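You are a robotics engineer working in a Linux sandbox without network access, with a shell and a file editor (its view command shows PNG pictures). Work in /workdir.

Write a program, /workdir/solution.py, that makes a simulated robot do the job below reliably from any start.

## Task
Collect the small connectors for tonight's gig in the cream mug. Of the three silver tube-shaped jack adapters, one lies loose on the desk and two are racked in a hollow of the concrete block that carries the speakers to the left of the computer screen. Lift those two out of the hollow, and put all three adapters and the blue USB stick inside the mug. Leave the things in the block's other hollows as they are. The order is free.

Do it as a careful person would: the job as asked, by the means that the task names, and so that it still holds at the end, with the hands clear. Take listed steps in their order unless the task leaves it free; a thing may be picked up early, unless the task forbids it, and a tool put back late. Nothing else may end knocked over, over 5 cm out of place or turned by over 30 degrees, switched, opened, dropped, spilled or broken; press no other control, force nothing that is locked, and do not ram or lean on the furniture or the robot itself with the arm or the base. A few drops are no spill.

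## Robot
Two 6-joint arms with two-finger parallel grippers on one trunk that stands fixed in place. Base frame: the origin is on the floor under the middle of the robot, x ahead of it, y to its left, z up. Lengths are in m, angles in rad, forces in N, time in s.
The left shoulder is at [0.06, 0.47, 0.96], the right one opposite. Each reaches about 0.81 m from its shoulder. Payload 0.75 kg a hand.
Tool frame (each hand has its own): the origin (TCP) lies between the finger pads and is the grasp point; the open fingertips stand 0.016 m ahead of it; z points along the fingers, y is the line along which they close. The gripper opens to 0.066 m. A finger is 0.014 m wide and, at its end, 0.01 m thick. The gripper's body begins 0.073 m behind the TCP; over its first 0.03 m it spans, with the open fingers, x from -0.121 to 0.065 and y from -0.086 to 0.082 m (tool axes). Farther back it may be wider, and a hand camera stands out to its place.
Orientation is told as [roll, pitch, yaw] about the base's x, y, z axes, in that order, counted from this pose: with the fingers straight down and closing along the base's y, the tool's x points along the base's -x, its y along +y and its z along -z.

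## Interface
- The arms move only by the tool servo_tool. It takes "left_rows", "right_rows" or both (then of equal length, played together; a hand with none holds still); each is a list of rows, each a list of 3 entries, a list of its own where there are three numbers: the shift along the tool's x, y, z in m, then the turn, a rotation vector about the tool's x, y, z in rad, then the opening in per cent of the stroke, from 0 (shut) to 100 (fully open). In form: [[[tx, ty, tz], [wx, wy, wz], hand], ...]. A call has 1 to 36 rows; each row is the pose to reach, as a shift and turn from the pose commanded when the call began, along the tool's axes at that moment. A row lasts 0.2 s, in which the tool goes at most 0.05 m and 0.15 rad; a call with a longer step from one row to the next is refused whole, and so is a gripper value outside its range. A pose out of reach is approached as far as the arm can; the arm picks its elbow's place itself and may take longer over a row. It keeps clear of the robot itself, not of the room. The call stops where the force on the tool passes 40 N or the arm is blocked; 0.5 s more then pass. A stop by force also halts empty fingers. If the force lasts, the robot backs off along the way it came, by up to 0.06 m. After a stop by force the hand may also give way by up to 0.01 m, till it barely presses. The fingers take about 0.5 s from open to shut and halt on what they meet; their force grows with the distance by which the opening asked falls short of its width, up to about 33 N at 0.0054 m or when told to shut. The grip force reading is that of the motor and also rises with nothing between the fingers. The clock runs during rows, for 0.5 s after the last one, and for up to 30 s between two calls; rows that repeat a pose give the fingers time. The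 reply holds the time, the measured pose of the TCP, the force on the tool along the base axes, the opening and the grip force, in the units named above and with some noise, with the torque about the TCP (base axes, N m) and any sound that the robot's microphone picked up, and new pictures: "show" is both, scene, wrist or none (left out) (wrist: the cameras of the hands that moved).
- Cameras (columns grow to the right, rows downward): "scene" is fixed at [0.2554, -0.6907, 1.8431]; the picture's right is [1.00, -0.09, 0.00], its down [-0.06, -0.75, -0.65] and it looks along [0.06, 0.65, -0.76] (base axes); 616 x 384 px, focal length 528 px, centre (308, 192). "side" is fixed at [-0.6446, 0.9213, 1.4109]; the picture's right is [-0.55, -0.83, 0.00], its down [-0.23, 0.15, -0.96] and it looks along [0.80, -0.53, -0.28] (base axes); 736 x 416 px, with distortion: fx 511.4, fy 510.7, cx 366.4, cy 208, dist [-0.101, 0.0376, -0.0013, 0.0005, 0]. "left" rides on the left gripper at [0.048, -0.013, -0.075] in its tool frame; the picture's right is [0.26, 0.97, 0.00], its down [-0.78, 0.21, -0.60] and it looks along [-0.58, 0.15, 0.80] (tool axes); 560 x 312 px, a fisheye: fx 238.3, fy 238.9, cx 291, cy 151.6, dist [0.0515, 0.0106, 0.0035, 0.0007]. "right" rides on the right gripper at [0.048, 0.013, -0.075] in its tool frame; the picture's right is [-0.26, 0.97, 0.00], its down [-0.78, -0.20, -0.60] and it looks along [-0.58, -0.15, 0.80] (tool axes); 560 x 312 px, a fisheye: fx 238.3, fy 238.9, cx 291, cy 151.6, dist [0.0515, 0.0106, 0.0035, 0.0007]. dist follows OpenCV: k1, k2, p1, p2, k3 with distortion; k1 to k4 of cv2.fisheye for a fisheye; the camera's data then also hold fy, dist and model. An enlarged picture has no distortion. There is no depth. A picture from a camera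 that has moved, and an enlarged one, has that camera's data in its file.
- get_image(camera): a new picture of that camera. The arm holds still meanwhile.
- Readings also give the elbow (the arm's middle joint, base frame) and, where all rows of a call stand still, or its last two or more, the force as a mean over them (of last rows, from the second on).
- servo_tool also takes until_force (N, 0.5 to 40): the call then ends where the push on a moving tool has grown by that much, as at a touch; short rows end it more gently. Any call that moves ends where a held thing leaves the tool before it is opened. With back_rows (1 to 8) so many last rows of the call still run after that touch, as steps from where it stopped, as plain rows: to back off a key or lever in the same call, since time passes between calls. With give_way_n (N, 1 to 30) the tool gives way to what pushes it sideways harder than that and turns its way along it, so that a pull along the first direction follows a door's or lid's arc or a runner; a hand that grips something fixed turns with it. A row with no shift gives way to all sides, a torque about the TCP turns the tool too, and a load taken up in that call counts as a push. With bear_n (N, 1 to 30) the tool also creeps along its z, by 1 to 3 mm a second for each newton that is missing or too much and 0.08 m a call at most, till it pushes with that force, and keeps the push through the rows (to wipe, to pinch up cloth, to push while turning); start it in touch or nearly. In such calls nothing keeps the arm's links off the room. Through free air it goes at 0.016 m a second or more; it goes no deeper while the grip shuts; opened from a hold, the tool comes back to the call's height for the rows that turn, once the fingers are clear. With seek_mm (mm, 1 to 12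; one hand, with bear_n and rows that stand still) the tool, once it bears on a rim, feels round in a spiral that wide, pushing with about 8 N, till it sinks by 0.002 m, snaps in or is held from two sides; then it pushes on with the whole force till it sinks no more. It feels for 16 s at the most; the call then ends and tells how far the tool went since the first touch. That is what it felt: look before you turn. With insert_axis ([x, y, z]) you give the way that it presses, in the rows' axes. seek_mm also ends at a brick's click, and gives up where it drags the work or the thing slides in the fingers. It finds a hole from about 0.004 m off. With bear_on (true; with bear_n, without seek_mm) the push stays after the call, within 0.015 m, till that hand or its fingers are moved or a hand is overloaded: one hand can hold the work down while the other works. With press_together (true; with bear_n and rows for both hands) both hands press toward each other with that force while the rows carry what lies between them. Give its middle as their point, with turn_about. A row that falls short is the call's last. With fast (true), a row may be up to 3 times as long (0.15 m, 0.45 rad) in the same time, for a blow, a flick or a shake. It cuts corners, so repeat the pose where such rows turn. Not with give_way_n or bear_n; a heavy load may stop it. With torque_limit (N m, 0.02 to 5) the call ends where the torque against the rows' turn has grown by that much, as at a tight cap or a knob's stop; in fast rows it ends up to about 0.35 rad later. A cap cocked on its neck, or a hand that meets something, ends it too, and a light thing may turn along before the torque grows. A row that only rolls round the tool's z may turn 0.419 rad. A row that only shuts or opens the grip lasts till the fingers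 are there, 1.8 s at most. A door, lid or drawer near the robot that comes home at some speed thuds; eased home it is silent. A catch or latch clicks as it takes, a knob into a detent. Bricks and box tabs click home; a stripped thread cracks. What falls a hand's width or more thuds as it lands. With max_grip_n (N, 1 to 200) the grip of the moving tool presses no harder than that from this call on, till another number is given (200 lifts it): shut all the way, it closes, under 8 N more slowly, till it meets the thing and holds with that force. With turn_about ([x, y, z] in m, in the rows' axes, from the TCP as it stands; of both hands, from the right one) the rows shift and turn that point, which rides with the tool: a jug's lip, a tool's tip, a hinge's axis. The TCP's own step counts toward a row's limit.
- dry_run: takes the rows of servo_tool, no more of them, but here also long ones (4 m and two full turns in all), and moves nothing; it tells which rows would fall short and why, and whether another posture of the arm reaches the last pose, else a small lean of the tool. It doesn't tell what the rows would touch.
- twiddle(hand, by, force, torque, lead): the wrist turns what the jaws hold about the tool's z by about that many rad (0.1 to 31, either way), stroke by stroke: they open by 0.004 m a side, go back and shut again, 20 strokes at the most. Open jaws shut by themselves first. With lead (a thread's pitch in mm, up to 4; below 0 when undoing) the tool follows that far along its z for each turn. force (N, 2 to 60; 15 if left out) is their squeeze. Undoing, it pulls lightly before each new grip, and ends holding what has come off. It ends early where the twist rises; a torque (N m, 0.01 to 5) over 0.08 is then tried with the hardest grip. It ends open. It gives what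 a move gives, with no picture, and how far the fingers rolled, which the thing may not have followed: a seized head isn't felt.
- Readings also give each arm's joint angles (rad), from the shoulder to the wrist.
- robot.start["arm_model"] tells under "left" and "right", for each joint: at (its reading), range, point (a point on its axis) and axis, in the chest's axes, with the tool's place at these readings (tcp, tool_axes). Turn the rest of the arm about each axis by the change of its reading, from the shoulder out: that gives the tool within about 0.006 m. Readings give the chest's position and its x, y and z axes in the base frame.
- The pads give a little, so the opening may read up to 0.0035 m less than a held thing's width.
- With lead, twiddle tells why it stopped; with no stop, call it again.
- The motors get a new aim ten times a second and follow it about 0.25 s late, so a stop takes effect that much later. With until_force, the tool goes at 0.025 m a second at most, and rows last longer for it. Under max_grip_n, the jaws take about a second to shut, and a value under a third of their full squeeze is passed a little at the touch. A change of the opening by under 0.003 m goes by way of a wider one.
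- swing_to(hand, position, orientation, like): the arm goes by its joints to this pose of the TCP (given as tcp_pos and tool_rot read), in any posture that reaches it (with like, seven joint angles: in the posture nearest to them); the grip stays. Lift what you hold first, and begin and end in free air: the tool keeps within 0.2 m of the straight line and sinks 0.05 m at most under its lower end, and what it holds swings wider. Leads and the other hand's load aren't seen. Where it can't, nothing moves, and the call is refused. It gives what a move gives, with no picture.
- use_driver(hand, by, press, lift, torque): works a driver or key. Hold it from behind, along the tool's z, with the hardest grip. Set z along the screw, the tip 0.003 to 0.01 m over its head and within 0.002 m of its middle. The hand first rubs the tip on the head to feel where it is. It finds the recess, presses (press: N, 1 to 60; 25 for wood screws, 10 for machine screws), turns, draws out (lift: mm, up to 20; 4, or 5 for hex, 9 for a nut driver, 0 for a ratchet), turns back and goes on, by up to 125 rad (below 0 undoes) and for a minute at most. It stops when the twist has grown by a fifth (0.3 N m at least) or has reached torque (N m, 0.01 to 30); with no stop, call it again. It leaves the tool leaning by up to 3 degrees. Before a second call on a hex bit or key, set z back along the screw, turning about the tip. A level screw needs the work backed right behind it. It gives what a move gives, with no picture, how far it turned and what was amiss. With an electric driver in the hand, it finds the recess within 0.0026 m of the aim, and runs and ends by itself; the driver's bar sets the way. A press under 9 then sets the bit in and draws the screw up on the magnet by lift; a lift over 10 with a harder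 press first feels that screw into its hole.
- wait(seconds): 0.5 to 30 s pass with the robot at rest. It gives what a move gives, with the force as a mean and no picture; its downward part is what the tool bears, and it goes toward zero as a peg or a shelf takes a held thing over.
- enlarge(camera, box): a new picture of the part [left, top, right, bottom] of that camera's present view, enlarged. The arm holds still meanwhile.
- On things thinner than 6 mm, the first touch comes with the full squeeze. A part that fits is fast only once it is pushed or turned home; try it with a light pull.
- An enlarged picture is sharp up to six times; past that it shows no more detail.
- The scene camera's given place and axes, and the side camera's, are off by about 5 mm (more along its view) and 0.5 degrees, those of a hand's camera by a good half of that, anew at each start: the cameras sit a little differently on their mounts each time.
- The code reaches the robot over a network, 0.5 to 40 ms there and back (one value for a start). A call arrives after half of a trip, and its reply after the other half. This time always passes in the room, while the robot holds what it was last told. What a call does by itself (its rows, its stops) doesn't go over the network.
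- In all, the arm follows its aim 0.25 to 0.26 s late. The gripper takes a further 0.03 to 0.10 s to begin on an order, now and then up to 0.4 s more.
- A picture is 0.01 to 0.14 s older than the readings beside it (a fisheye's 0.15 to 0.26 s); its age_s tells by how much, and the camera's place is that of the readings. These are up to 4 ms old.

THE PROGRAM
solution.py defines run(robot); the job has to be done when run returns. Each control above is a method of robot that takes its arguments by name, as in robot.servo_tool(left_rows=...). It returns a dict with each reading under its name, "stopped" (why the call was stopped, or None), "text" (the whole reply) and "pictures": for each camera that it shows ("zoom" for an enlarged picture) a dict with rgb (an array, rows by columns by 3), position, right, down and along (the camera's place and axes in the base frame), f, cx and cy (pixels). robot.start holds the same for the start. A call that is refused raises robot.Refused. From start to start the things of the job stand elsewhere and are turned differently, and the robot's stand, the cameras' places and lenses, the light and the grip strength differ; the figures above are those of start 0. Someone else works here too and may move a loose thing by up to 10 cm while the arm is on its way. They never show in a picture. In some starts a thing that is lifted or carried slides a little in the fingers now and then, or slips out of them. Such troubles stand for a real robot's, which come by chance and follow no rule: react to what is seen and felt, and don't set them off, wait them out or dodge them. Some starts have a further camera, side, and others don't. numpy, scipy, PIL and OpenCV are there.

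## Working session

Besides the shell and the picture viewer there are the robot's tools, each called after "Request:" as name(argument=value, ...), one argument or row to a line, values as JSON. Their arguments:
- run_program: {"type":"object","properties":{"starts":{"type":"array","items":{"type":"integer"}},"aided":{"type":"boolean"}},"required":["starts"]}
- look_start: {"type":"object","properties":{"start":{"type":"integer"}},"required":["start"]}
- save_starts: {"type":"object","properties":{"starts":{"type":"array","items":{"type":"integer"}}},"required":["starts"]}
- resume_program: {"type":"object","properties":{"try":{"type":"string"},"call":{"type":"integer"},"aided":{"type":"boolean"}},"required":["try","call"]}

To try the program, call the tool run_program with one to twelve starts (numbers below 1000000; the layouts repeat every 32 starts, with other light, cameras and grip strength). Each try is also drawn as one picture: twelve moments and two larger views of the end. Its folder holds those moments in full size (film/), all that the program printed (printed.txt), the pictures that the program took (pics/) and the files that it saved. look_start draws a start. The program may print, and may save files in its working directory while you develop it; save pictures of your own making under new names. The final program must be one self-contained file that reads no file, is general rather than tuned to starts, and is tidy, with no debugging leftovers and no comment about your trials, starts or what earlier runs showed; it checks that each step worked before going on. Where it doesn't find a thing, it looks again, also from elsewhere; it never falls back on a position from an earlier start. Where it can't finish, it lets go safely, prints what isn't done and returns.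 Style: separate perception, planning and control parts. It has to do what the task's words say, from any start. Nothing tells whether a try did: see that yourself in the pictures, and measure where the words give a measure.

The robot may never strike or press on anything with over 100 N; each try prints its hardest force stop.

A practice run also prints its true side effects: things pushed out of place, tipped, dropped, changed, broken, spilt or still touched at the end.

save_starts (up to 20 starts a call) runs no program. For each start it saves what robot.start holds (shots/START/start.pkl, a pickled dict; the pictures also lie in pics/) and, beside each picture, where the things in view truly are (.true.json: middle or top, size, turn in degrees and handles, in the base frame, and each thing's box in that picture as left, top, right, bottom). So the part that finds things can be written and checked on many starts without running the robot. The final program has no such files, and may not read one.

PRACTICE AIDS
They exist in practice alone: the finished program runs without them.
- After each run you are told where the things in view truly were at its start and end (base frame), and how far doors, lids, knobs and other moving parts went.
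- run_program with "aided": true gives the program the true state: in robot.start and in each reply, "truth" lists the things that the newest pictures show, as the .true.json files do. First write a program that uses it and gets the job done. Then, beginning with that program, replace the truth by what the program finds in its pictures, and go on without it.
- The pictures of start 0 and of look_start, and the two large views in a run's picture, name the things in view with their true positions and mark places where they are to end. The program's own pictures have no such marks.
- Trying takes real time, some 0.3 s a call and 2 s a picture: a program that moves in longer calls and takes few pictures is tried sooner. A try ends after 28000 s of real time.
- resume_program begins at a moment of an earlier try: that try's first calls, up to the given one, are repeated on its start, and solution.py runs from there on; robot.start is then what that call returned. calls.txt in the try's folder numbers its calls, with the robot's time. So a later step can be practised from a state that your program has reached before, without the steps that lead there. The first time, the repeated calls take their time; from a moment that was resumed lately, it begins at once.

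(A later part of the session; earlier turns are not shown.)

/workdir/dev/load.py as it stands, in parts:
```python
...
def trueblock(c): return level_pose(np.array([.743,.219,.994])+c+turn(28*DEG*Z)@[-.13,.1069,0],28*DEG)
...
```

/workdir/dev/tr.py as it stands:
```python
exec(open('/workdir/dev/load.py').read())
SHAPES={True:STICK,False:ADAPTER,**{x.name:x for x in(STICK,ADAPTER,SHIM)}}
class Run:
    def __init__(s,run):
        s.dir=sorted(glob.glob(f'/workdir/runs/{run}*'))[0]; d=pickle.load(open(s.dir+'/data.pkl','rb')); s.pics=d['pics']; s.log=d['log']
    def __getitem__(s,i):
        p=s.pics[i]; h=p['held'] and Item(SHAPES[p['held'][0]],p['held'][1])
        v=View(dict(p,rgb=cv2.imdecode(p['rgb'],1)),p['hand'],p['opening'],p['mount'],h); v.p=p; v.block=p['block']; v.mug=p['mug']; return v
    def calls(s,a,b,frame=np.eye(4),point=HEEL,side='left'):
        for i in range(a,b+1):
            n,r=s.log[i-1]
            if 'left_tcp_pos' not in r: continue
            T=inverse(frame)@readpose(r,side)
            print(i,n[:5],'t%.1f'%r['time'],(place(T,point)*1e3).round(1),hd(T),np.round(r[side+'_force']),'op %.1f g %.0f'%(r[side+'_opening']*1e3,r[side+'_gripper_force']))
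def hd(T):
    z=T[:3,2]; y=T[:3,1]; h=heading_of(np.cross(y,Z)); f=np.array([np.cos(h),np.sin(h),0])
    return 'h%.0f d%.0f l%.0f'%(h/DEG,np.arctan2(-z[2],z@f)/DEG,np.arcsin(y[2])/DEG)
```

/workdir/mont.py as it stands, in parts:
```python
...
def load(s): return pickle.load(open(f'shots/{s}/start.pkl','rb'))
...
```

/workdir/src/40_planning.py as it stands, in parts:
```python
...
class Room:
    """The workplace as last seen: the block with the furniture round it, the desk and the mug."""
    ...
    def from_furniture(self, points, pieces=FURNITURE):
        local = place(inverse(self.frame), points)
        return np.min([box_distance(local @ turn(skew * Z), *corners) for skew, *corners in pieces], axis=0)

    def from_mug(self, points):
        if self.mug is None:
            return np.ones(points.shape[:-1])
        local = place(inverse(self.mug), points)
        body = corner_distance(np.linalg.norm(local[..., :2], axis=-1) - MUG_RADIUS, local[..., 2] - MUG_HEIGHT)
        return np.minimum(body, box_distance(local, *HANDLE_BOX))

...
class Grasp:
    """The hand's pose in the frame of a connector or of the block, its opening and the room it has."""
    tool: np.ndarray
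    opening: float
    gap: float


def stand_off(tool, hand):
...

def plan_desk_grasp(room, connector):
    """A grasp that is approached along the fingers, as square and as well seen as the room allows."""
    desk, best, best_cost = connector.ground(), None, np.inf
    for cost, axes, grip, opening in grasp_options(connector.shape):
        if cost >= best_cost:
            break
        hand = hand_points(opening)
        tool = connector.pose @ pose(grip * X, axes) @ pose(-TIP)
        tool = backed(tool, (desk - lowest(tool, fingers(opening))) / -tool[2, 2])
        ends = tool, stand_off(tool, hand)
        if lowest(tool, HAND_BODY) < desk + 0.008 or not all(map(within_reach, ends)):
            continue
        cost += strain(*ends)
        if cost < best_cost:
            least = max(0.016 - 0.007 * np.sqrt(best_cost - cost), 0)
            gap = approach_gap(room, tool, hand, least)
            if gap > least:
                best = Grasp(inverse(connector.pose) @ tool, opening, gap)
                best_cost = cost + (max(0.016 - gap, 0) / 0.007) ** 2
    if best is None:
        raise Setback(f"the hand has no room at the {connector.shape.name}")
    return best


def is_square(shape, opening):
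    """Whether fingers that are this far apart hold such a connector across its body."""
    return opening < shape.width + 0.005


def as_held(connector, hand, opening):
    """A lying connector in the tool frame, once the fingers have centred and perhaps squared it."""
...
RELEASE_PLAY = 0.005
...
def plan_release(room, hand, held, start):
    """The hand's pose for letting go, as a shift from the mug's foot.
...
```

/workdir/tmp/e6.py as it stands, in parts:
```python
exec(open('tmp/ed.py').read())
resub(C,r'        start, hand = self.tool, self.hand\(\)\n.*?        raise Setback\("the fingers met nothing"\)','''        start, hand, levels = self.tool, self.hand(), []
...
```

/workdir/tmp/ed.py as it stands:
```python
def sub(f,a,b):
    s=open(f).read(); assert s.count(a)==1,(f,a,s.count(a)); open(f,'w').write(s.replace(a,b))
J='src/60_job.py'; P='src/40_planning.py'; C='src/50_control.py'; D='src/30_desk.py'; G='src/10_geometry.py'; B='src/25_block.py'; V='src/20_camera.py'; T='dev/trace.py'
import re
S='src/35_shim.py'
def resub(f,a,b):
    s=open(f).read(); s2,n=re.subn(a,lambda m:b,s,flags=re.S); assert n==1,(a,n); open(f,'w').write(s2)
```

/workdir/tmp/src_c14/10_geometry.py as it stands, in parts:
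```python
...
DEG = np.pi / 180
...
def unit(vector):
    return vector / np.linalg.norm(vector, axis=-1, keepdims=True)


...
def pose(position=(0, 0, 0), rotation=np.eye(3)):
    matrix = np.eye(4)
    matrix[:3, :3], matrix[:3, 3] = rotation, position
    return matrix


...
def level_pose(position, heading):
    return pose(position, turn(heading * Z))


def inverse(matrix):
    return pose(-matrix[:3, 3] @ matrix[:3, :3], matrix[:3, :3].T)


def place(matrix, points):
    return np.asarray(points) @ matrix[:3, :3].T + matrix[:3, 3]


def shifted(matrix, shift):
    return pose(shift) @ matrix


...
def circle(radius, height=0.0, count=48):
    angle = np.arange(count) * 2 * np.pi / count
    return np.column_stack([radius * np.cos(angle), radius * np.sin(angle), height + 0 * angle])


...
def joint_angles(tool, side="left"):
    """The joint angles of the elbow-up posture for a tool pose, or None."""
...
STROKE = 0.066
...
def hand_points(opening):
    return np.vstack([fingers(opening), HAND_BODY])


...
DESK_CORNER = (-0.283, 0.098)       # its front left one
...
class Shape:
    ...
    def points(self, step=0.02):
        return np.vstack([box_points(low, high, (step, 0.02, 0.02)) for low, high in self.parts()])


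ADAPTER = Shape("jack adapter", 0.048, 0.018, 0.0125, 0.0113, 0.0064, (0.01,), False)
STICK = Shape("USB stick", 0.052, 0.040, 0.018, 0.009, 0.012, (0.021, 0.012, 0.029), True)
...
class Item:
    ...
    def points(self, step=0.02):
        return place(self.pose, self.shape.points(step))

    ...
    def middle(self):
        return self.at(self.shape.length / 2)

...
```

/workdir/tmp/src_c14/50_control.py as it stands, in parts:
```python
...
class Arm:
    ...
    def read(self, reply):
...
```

View /workdir/tmp/z.png

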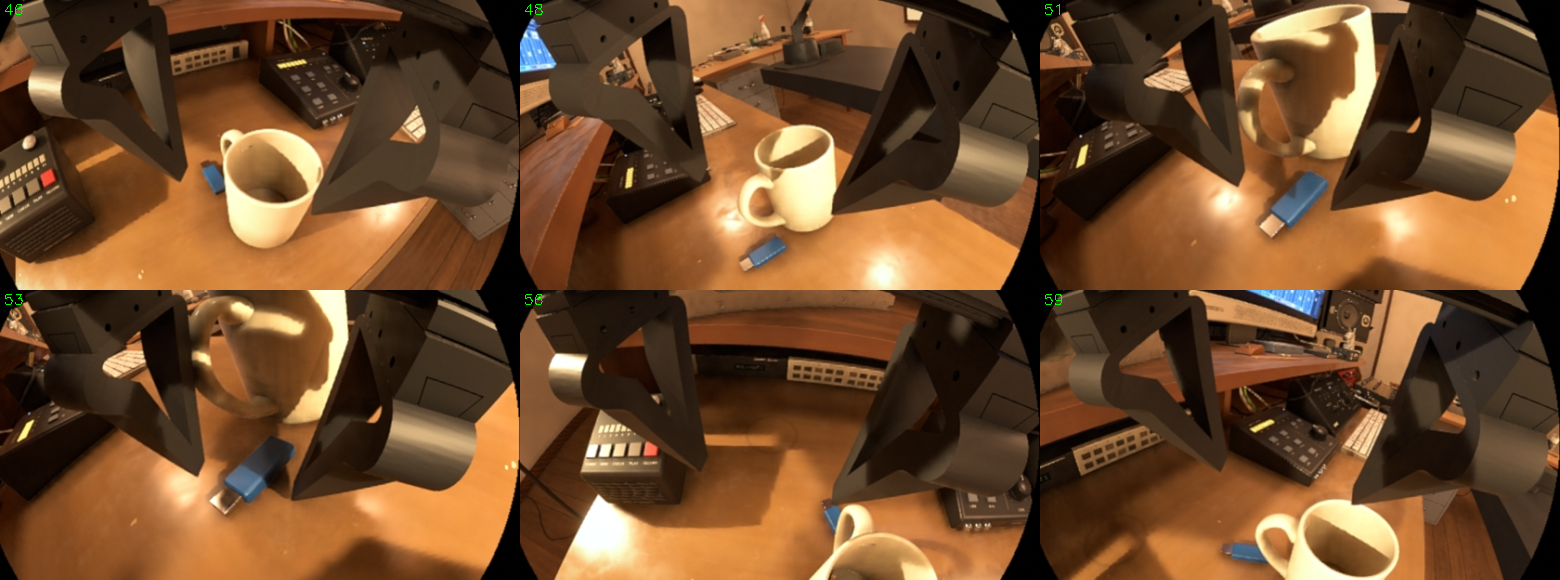

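```bash
cd /workdir; cat tmp/plain.py | head -5; ls shots | head -50 | tr '\n' ' '; ls shots/1 shots/1/pics; python3 - <<'E'
import json,glob
print(json.load(open(glob.glob('/workdir/shots/1/pics/*scene*.true.json')[0])).__class__)
d=json.load(open(glob.glob('/workdir/shots/1/pics/*scene*.true.json')[0]))
print(str(d)[:900])
E
python3 dev/events.py 0 2>/dev/null | grep -o "[0-9]*:[jum]\[[ 0-9-]*\]>\[[ 0-9-]*\]" | python3 -c "
import sys,re,numpy as np
for l in sys.stdin:
    a=re.match(r'(\d+):(.)\[(.*)\]>\[(.*)\]',l); p=np.array(a[3].split(),float); d=np.array(a[4].split(),float)
    if np.hypot(*d)>28 and (a[2]!='j' or p[0]<580 and p[1]<240 or p[1]==480): print(a[2],a[1],p,d,round(np.hypot(*d)))
"; ls runs/*/trace.txt | wc -l
```

```text
"""Collect three jack adapters and a USB stick in the mug.

The left arm does the work. Its readings are a few degrees off, so every close
move is steered by the hand camera, against the outline of a known shape.
An adapter that lies too deep in the hollow for the fingers is first drawn
0 1 10 11 12 13 14 15 16 17 18 19 2 20 21 22 23 24 25 26 27 28 29 3 30 31 4 5 6 7 8 9 shots/1:
pics
start.pkl

shots/1/pics:
000_left.json
000_left.png
000_left.true.json
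000_right.json
000_right.png
000_right.true.json
000_scene.json
000_scene.png
000_scene.true.json
000_side.json
000_side.png
000_side.true.json
<class 'dict'>
{'time_s': 0.0, 'things': [{'name': 'jack adapter', 'centre': [0.692, 0.283, 1.0], 'size': [0.013, 0.011, 0.048], 'yaw': -58.0, 'tilt': 90, 'foot_top_z': [0.994, 1.005], 'box': [448, 190, 467, 198]}, {'name': 'mug', 'centre': [0.464, 0.033, 0.847], 'size': [0.116, 0.078, 0.095], 'yaw': -85.0, 'tilt': 0, 'foot_top_z': [0.8, 0.895], 'handles': [[0.469, -0.02, 0.855]], 'box': [278, 285, 327, 361]}, {'name': 'jack adapter', 'centre': [0.714, 0.25, 1.0], 'size': [0.013, 0.011, 0.048], 'yaw': -60.0, 'tilt': 90, 'foot_top_z': [0.994, 1.005], 'box': [461, 204, 468, 212]}, {'name': 'jack adapter', 'centre': [0.524, 0.13, 0.806], 'size': [0.013, 0.011, 0.048], 'yaw': -90.0, 'tilt': 90, 'foot_top_z': [0.8, 0.811], 'box': [333, 302, 358, 312]}, {'name': 'usb stick', 'centre': [0.596, 0.07, 0.804], 'size': [0.018, 0.009, 0.052], 'yaw': -90.0, 'tilt': 90, 'foot_top_z': [0.8, 0.809], 'box': [364, 337, 
119
```

```bash
cd /workdir; cat dev/events.py; python3 dev/events.py 0 2>&1 | tail -3 | cut -c1-200
```

```text
"""events.py RUN...: moves of the things while not held, setbacks, max true state at the end"""
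import sys,glob,pickle,numpy as np,re
for pat in sys.argv[1:]:
  for d in sorted(glob.glob('/workdir/runs/'+pat+'*')):
    try: log=pickle.load(open(d+'/data.pkl','rb'))['log']
    except Exception as e: print(d,e); continue
    tr=open(d+'/trace.txt').read().split('\n'); ev=[]; prev=None
    for i,(n,r) in enumerate(log):
        if 'truth' not in r: continue
        now=[(t['name'][0],np.array(t['centre'])) for t in r['truth']]
        if prev:
            for k,c in now:
                old=[p for q,p in prev if q==k]
                gone=[p for p in old if not any(q==k and np.linalg.norm(p-x)<.004 for q,x in now)]
                if old and min(np.linalg.norm(c-p) for p in old)>.006 and gone:
                    p=min(gone,key=lambda p:np.linalg.norm(c-p))
                    if abs(c[2]-p[2])<.003 and (c[2]<.808 or k=='m' or abs(c[2]-1)<.001): ev.append('%d:%s%s>%s'%(i+1,k,(p*1e3).astype(int)[:2],((c-p)*1e3).round().astype(int)[:2]))
        prev=now if not prev else now+[(q,p) for q,p in prev if q!='j' and not any(q==k for k,_ in now)]
    mug=[c for k,c in prev if k=='m'][0]
    last=[r['truth'] for n,r in log if 'truth' in r and sum(t['name']!='mug' for t in r['truth'])==4]
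    ok=last and ''.join(t['name'][0] if np.linalg.norm(np.array(t['centre'])[:2]-mug[:2])<.05 and .809<t['centre'][2]<.9 else '!' for t in last[-1] if t['name']!='mug')
    print(d.split('/')[-1],'in:',ok,'moves:',*ev,'|',*[re.sub(r"EXC in (\w+) Setback\('(the )?",'',l)[:45] for l in tr if 'EXC' in l or 'STOP' in l or 'SOUND' in l])
    tr=open(d+'/trace.txt').read().split('\n'); ev=[]; prev=None
       ~~~~^^^^^^^^^^^^^^^^
FileNotFoundError: [Errno 2] No such file or directory: '/workdir/runs/004_start6/trace.txt'
```

```bash
cd /workdir; python3 dev/events.py 033 034 036 037 039 043 045 065 066 > tmp/ev.txt 2>&1; wc -l tmp/ev.txt; python3 - <<'E'
import re,numpy as np
for l in open('/workdir/tmp/ev.txt'):
  for a in re.finditer(r'(\d+):(.)\[([ 0-9-]*)\]>\[([ 0-9-]*)\]',l):
    p=np.array(a[3].split(),float); d=np.array(a[4].split(),float)
    if np.hypot(*d)>25 and (a[2]!='j' or p[0]<580): print(l.split()[0],a[2],a[1],p,d,round(np.hypot(*d)))
E
```

```text
75 tmp/ev.txt
033_start1 j 119 [524. 130.] [13. 88.] 89
034_start101 u 170 [496. 120.] [-79.  50.] 93
034_start104 m 13 [343.  56.] [ 30. -87.] 92
034_start116 j 143 [574. 230.] [ 59. -16.] 61
036_start169 j 123 [524. 180.] [-49. -49.] 69
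037_start179 j 136 [474. 130.] [-40.  59.] 71
039_start203 u 183 [496.  70.] [-17.  67.] 69
039_start204 m 26 [456. -52.] [ 49. -29.] 57
043_start208 m 14 [477. 374.] [  7. -70.] 70
043_start210 u 191 [546. 120.] [-18.  52.] 55
045_start228 u 170 [546.  70.] [-17.  94.] 96
045_start241 j 136 [474. 130.] [-68.  53.] 86
065_start297 m 15 [485.  39.] [ 56. -30.] 64
065_start297 m 21 [541.   9.] [ 19. -62.] 65
065_start297 m 136 [ 559. -109.] [61. 87.] 106
066_start305 m 15 [415.  53.] [72. -7.] 72
066_start309 u 179 [496.  70.] [ 27. -71.] 76
066_start310 j 148 [524. 180.] [-19.  98.] 100
```

```bash
cd /workdir; cat > dev/mc.py <<'E'
# mc.py N out : desk planner under random moves of adapter, stick or mug
exec(open('/workdir/dev/tr.py').read())
import multiprocessing as mp
def scene(n):
    T=[t for f in glob.glob(f'/workdir/shots/{n}/pics/*.true.json') for t in json.load(open(f))['things']]
    m=[t for t in T if t['name']=='mug'][0]
    u=[t for t in T if t['name']=='usb stick']; j=[t for t in T if t['name']=='jack adapter' and t['centre'][2]<.9]
    c=np.array(u[0]['centre'])-[.496,.07,.804] if u else np.array(j[0]['centre'])-[.424,.13,.806]
    c=np.r_[(c[:2]/.05).round()*.05,0]; R=Room(trueblock(c))
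    R.mug=level_pose(np.r_[m['centre'][:2],.8],m['yaw']*DEG)@pose(-.019*X); return c,R
SC={n:scene(n) for n in range(32)}
def case(seed):
    rng=np.random.default_rng(seed)
    while True:
        n=int(rng.integers(32)); c,R0=SC[n]; R=Room(R0.block); R.mug=R0.mug
        K=[Item(ADAPTER,pose(c+[.424-.024,.13,.8057])),Item(STICK,pose(c+[.496-.026,.07,.8045]))]
        w=int(rng.integers(3)); a=rng.uniform(0,2*np.pi); d=rng.uniform(.05,.1)*np.array([np.cos(a),np.sin(a),0])
        if w<2: K[w]=Item(K[w].shape,shifted(K[w].pose,d))
        else: R.mug=shifted(R.mug,d)
        rim=place(R.mug,circle(.04,.05))
        if min(min(R.from_mug(k.points()).min(),R.from_furniture(k.points()).min()) for k in K)<.005: continue
        loc=place(inverse(R.frame),np.vstack([k.points() for k in K]+[rim]))
        if loc[:,0].min()<DESK_CORNER[0] or loc[:,1].max()>DESK_CORNER[1] or R.from_furniture(rim).min()<.005: continue
        if np.linalg.norm(K[0].middle()-K[1].middle())<.04: continue
        return n,w,d,R,K
def attempt(R,k):
    t=time.process_time()
    try:
        g=plan_desk_grasp(R,k); T=k.pose@g.tool; gap=g.gap; y=g.tool[:3,1]
        lean=abs(np.arcsin(y[2]))/DEG; skew=np.arctan2(abs(y[0]),abs(y[1]))/DEG
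        s='%s sk%.0f o%.0f gap%.0f'%(hd(T),skew,g.opening*1e3,g.gap*1e3)
        if g.opening<STROKE:
            held=as_held(k,T,.012); hand=np.vstack([hand_points(k.shape.width+RELEASE_PLAY),held.points()]); plan_release(R,hand,held,joint_angles(T))
    except Setback as e: s=str(e); gap=-1; lean=skew=0
    return dict(gap=gap,s=s,lean=lean,skew=skew,t=time.process_time()-t)
def one(seed):
    n,w,d,R,K=case(seed); out=[]
    for i,k in enumerate(K):
        if w<2 and i!=w: continue
        o=attempt(R,k); o.update(k='ju'[i],at=(place(inverse(R.frame),k.middle())[:2]*1e3).round(),mug=np.linalg.norm((k.middle()-R.mug[:3,3])[:2]))
        if poor(o):
            F=Room(R.block); F.mug=shifted(R.mug,.035*unit((R.mug[:3,3]-k.middle())*[1,1,0])); o['alt']=attempt(F,k)
        out.append(o)
    return seed,n,'jum'[w],(d[:2]*1e3).round(),out
def poor(o): return o['gap']<.005 or o['lean']>9 or o['skew']>35
if __name__=='__main__':
    with mp.Pool(2) as p: r=p.map(one,range(int(sys.argv[1])),4)
    pickle.dump(r,open(sys.argv[2],'wb'))
    print('fail',np.mean([any(o['gap']<0 for o in x[4]) for x in r]),'poor',np.mean([any(map(poor,x[4])) for x in r]))
    for x in r:
        for o in x[4]:
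            if poor(o): print(*x[:4],o['k'],o['s'][:40],o['at'],'mug %.0f'%(o['mug']*1e3),'| slid:',o['alt']['s'][:34])
E
time timeout 570 python3 dev/mc.py 200 tmp/mc1.pkl
```

```text
fail 0.03 poor 0.18
9 13 m [-18.  78.] u h180 d95 l16 sk0 o36 gap9 [ -82. -182.] mug 90 | slid: h150 d105 l-4 sk30 o46 gap5
16 17 u [-50.  23.] u h-90 d65 l0 sk90 o66 gap17 [-132. -159.] mug 108 | slid: h-0 d85 l-4 sk0 o36 gap15
18 28 u [-13. -63.] u h135 d130 l8 sk45 o47 gap10 [ -95. -245.] mug 118 | slid: h150 d130 l4 sk30 o46 gap15
45 29 u [-87. -16.] u h90 d125 l0 sk90 o66 gap10 [-169. -198.] mug 78 | slid: h90 d110 l0 sk90 o66 gap21
49 1 u [-58. -38.] u the hand has no room at the USB stick [-140. -221.] mug 78 | slid: h-45 d70 l-12 sk45 o55 gap6
50 25 m [ 39. -67.] j the hand cannot get into the mug [-154. -122.] mug 275 | slid: the hand cannot get into the mug
51 10 j [ 14. -59.] j h-150 d80 l12 sk30 o39 gap13 [-140. -182.] mug 82 | slid: h180 d95 l8 sk0 o30 gap17
57 15 u [-10. -64.] u h-45 d65 l-4 sk45 o55 gap13 [ -92. -246.] mug 150 | slid: h-15 d60 l-4 sk15 o40 gap18
61 13 u [ 11. -83.] u the hand has no room at the USB stick [ -71. -265.] mug 83 | slid: h165 d116 l20 sk15 o40 gap4
62 14 u [ -1. -89.] u h-30 d59 l-16 sk30 o46 gap1 [ -83. -271.] mug 124 | slid: h150 d120 l4 sk30 o46 gap13
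64 1 j [ 34. -42.] j h180 d95 l16 sk0 o30 gap11 [-120. -164.] mug 102 | slid: h165 d105 l4 sk15 o34 gap15
70 20 u [-11. -65.] u h135 d126 l16 sk45 o55 gap7 [ -93. -248.] mug 85 | slid: h135 d130 l8 sk45 o55 gap12
74 11 j [ -1. -98.] j h90 d130 l4 sk90 o66 gap4 [-155. -221.] mug 71 | slid: h180 d90 l12 sk0 o22 gap12
80 29 m [51.  6.] u h135 d130 l4 sk45 o47 gap1 [ -82. -182.] mug 112 | slid: h180 d105 l8 sk0 o36 gap9
89 27 u [ 11. -86.] u h135 d126 l16 sk45 o55 gap11 [ -71. -268.] mug 111 | slid: h135 d125 l4 sk45 o55 gap18
90 10 u [-19. -53.] u h165 d100 l16 sk15 o40 gap3 [-101. -235.] mug 109 | slid: h-45 d65 l-4 sk45 o55 gap13
94 1 j [ 21. -84.] j h-135 d64 l20 sk45 o40 gap7 [-133. -206.] mug 83 | slid: h90 d130 l-4 sk90 o66 gap6
99 30 u [-69. -30.] u h-135 d80 l4 sk45 o55 gap15 [-151. -212.] mug 70 | slid: h180 d95 l4 sk0 o36 gap14
106 17 m [54. 14.] j h-90 d70 l0 sk90 o66 gap18 [-154. -122.] mug 68 | slid: h165 d130 l4 sk15 o34 gap12
106 17 m [54. 14.] u h-150 d95 l12 sk30 o46 gap2 [ -82. -182.] mug 96 | slid: h-150 d90 l12 sk30 o46 gap9
109 17 u [ 48. -73.] u h135 d130 l8 sk45 o55 gap12 [ -34. -256.] mug 205 | slid: h135 d130 l8 sk45 o55 gap15
117 26 u [-65.  -5.] u h90 d125 l0 sk90 o66 gap13 [-147. -188.] mug 67 | slid: h-165 d90 l4 sk15 o40 gap15
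120 10 m [59. 22.] u h-150 d90 l16 sk30 o46 gap8 [ -82. -182.] mug 72 | slid: h165 d105 l8 sk15 o40 gap6
124 28 m [ 22. -96.] u the hand cannot get into the mug [ -82. -182.] mug 246 | slid: the hand cannot get into the mug
131 14 u [-62. -45.] u h90 d125 l0 sk90 o66 gap13 [-144. -228.] mug 83 | slid: h180 d105 l4 sk0 o36 gap9
132 27 j [ 29. -82.] j h180 d90 l12 sk0 o30 gap15 [-125. -205.] mug 113 | slid: h180 d100 l0 sk0 o30 gap14
134 11 u [-54. -41.] u h90 d125 l0 sk90 o66 gap9 [-136. -223.] mug 85 | slid: h-165 d90 l8 sk15 o40 gap13
138 20 u [ 17. -76.] u h135 d131 l16 sk45 o55 gap4 [ -65. -258.] mug 106 | slid: h135 d130 l4 sk45 o55 gap12
139 14 u [-50. -27.] u h90 d115 l0 sk90 o66 gap15 [-132. -209.] mug 104 | slid: h180 d105 l4 sk0 o36 gap15
150 10 u [-34. -80.] u the hand has no room at the USB stick [-116. -262.] mug 100 | slid: h90 d125 l0 sk90 o66 gap5
160 1 u [-57. -36.] u the hand has no room at the USB stick [-139. -219.] mug 79 | slid: h-45 d70 l-8 sk45 o55 gap4
166 29 m [41. 75.] j h90 d115 l0 sk90 o66 gap6 [-154. -122.] mug 62 | slid: h15 d95 l-8 sk15 o34 gap10
166 29 m [41. 75.] u h165 d100 l16 sk15 o40 gap3 [ -82. -182.] mug 102 | slid: h135 d110 l12 sk45 o55 gap10
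169 28 u [  6. -73.] u h135 d130 l8 sk45 o47 gap6 [ -76. -255.] mug 128 | slid: h150 d130 l8 sk30 o46 gap10
175 23 u [-53.  -9.] u h90 d110 l0 sk90 o66 gap17 [-135. -191.] mug 105 | slid: h180 d105 l4 sk0 o36 gap17
178 17 m [48. 14.] j h-90 d70 l0 sk90 o66 gap17 [-154. -122.] mug 70 | slid: h-0 d95 l-12 sk0 o30 gap16
178 17 m [48. 14.] u h-150 d90 l12 sk30 o46 gap4 [ -82. -182.] mug 102 | slid: h150 d110 l-4 sk30 o38 gap0
181 20 u [ 58. -51.] u h135 d130 l-4 sk45 o55 gap4 [ -24. -233.] mug 153 | slid: h165 d130 l8 sk15 o40 gap17
186 0 u [-62. -70.] u h90 d125 l0 sk90 o66 gap7 [-144. -252.] mug 77 | slid: h180 d100 l4 sk0 o36 gap13
real	7m25.894s
user	14m23.285s
sys	0m5.404s
```

```bash
cd /workdir
rm -rf tmp/src_c14b; cp -r src tmp/src_c14b; cat > tmp/e1.py <<'E'
exec(open('tmp/ed.py').read())
sub(P,'''    opening: float
    gap: float
''','''    opening: float
    gap: float
    cost: float = np.inf
''')
E
python3 tmp/e1.py; cat > tmp/m2.py <<'E'
exec(open('/workdir/dev/mc.py').read().split("if __name__")[0])
src=open('/workdir/src/40_planning.py').read(); a=src.index('def plan_desk_grasp'); b=src.index('def is_square')
exec(src[a:b].replace("    return best\n","    best.cost=best_cost\n    return best\n"))
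def att(R,k):
    try:
        g=plan_desk_grasp(R,k); T=k.pose@g.tool; y=g.tool[:3,1]
        return g.cost,'%s sk%.0f o%.0f gap%.0f c%.1f'%(hd(T),np.arctan2(abs(y[0]),abs(y[1]))/DEG,g.opening*1e3,g.gap*1e3,g.cost)
    except Setback as e: return 99,'none'
def nominal(n):
    c,R=SC[n]; K=[Item(ADAPTER,pose(c+[.424-.024,.13,.8057])),Item(STICK,pose(c+[.496-.026,.07,.8045]))]
    return '%d '%n+' | '.join(att(R,k)[1]+' (%.1f)'%att(Room(R.block),k)[0] for k in K)
def bare(seed):
    n,w,d,R,K=case(seed)
    if w==2: return None
    c,s=att(Room(R.block),K[w]); return c,'%d %d %s %s %s'%(seed,n,'ju'[w],(place(inverse(R.frame),K[w].middle())[:2]*1e3).round(),s)
with mp.Pool(2) as p:
    print(*p.map(nominal,range(32)),sep='\n'); r=[x for x in p.map(bare,range(450),4) if x]
print(len(r)); print(*[s for c,s in sorted(r) if c>1.5],sep='\n')
E
time timeout 570 python3 tmp/m2.py
```

```text
0 h180 d105 l0 sk0 o30 gap59 c0.1 (0.1) | h180 d105 l0 sk0 o36 gap38 c0.1 (0.1)
1 h-0 d90 l-12 sk0 o30 gap11 c2.1 (0.1) | h-30 d65 l-4 sk30 o46 gap1 c8.0 (0.6)
2 h-0 d95 l-8 sk0 o30 gap16 c0.8 (0.1) | h165 d100 l4 sk15 o40 gap13 c1.7 (0.1)
3 h180 d105 l0 sk0 o30 gap66 c0.1 (0.1) | h180 d125 l4 sk0 o36 gap15 c0.6 (0.2)
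4 h-150 d75 l4 sk30 o39 gap13 c2.7 (0.1) | h165 d100 l12 sk15 o40 gap12 c5.3 (0.2)
5 h180 d105 l0 sk0 o30 gap66 c0.1 (0.1) | h180 d105 l0 sk0 o36 gap42 c0.1 (0.1)
6 h180 d105 l0 sk0 o30 gap30 c0.1 (0.1) | h165 d125 l0 sk15 o40 gap13 c1.0 (0.6)
7 h180 d105 l0 sk0 o30 gap56 c0.1 (0.1) | h180 d115 l0 sk0 o36 gap34 c0.2 (0.2)
8 h-165 d85 l4 sk15 o34 gap15 c1.1 (0.1) | h15 d60 l0 sk15 o40 gap15 c2.7 (0.2)
9 h180 d110 l4 sk0 o30 gap15 c0.3 (0.1) | h180 d110 l4 sk0 o36 gap7 c3.2 (0.2)
10 h15 d95 l-4 sk15 o34 gap15 c0.9 (0.1) | h165 d110 l4 sk15 o40 gap13 c1.4 (0.2)
11 h180 d105 l0 sk0 o30 gap22 c0.1 (0.1) | h180 d100 l4 sk0 o36 gap18 c0.9 (0.1)
12 h180 d105 l0 sk0 o30 gap54 c0.1 (0.1) | h180 d125 l0 sk0 o36 gap18 c0.6 (0.6)
13 h180 d105 l0 sk0 o30 gap32 c0.1 (0.1) | h150 d130 l4 sk30 o46 gap11 c3.1 (0.2)
14 h180 d105 l0 sk0 o30 gap39 c0.1 (0.1) | h180 d115 l0 sk0 o36 gap15 c0.2 (0.2)
15 h180 d90 l0 sk0 o30 gap16 c0.2 (0.1) | h165 d115 l0 sk15 o40 gap19 c0.7 (0.2)
16 h-0 d95 l-12 sk0 o30 gap15 c1.6 (0.1) | h-165 d90 l0 sk15 o40 gap11 c1.4 (0.4)
17 h-0 d95 l-8 sk0 o30 gap15 c0.8 (0.1) | h165 d105 l12 sk15 o40 gap8 c5.6 (0.2)
18 h180 d105 l0 sk0 o30 gap20 c0.1 (0.1) | h180 d105 l0 sk0 o36 gap17 c0.1 (0.1)
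19 h180 d105 l0 sk0 o30 gap21 c0.1 (0.1) | h180 d110 l4 sk0 o36 gap14 c0.7 (0.2)
20 h180 d120 l0 sk0 o30 gap15 c0.2 (0.1) | h165 d115 l4 sk15 o40 gap11 c1.7 (0.2)
21 h180 d105 l0 sk0 o30 gap66 c0.1 (0.1) | h180 d105 l0 sk0 o36 gap34 c0.1 (0.1)
22 h180 d105 l0 sk0 o30 gap37 c0.1 (0.1) | h180 d110 l4 sk0 o36 gap13 c1.0 (0.2)
23 h180 d105 l0 sk0 o30 gap19 c0.1 (0.1) | h165 d110 l4 sk15 o40 gap13 c1.5 (0.2)
24 h180 d105 l0 sk0 o30 gap66 c0.1 (0.1) | h180 d120 l0 sk0 o36 gap32 c0.2 (0.2)
25 h180 d105 l0 sk0 o30 gap48 c0.1 (0.1) | h180 d125 l0 sk0 o36 gap21 c0.6 (0.6)
26 h180 d125 l4 sk0 o30 gap13 c0.6 (0.1) | h180 d95 l8 sk0 o36 gap17 c1.8 (0.1)
27 h180 d105 l0 sk0 o30 gap25 c0.1 (0.1) | h180 d105 l0 sk0 o36 gap19 c0.1 (0.1)
28 h180 d105 l0 sk0 o30 gap66 c0.1 (0.1) | h180 d125 l4 sk0 o36 gap15 c0.6 (0.2)
29 h180 d105 l4 sk0 o30 gap16 c0.3 (0.1) | h180 d105 l8 sk0 o36 gap15 c1.9 (0.2)
30 h180 d105 l0 sk0 o30 gap15 c0.1 (0.1) | h180 d105 l0 sk0 o36 gap12 c0.4 (0.1)
31 h180 d105 l0 sk0 o30 gap66 c0.1 (0.1) | h180 d105 l0 sk0 o36 gap42 c0.1 (0.1)
327
78 23 u [ -17. -221.] h165 d130 l4 sk15 o40 gap22 c1.5
138 20 u [ -65. -258.] h165 d130 l4 sk15 o40 gap49 c1.6
310 4 u [  -1. -205.] h165 d130 l4 sk15 o40 gap18 c1.6
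67 25 u [ -29. -128.] h180 d130 l-4 sk0 o36 gap10 c1.6
125 22 j [-82. -70.] h180 d125 l-4 sk0 o22 gap9 c1.6
204 23 u [ -51. -257.] h165 d130 l4 sk15 o40 gap50 c1.6
151 22 u [  13. -161.] h180 d130 l4 sk0 o36 gap13 c1.7
367 23 u [  -4. -221.] h165 d130 l4 sk15 o40 gap19 c2.0
68 15 u [ -34. -251.] h165 d130 l4 sk15 o40 gap42 c2.0
406 26 j [-67. -76.] h-165 d125 l-4 sk15 o26 gap10 c2.1
268 14 u [ -21. -243.] h165 d130 l4 sk15 o40 gap33 c2.2
109 17 u [ -34. -256.] h165 d130 l4 sk15 o40 gap41 c2.2
59 25 u [ -56. -232.] h165 d130 l4 sk15 o40 gap62 c2.5
243 28 u [ -16. -245.] h165 d130 l4 sk15 o40 gap29 c2.8
181 20 u [ -24. -233.] h165 d130 l4 sk15 o40 gap35 c3.1
231 6 u [ -42. -224.] h165 d130 l4 sk15 o40 gap50 c3.1
445 6 u [   3. -170.] h165 d130 l4 sk15 o40 gap14 c3.4
381 12 u [ -46. -237.] h150 d130 l4 sk30 o46 gap45 c3.7
344 8 u [   7. -226.] h165 d130 l4 sk15 o40 gap11 c4.0
390 20 u [  -5. -222.] h165 d131 l12 sk15 o40 gap20 c6.5
321 12 u [ -20. -223.] h165 d131 l16 sk15 o40 gap33 c8.4
238 20 u [ -23. -260.] h165 d131 l16 sk15 o40 gap35 c8.9
real	1m14.362s
user	2m15.553s
sys	0m0.389s
```

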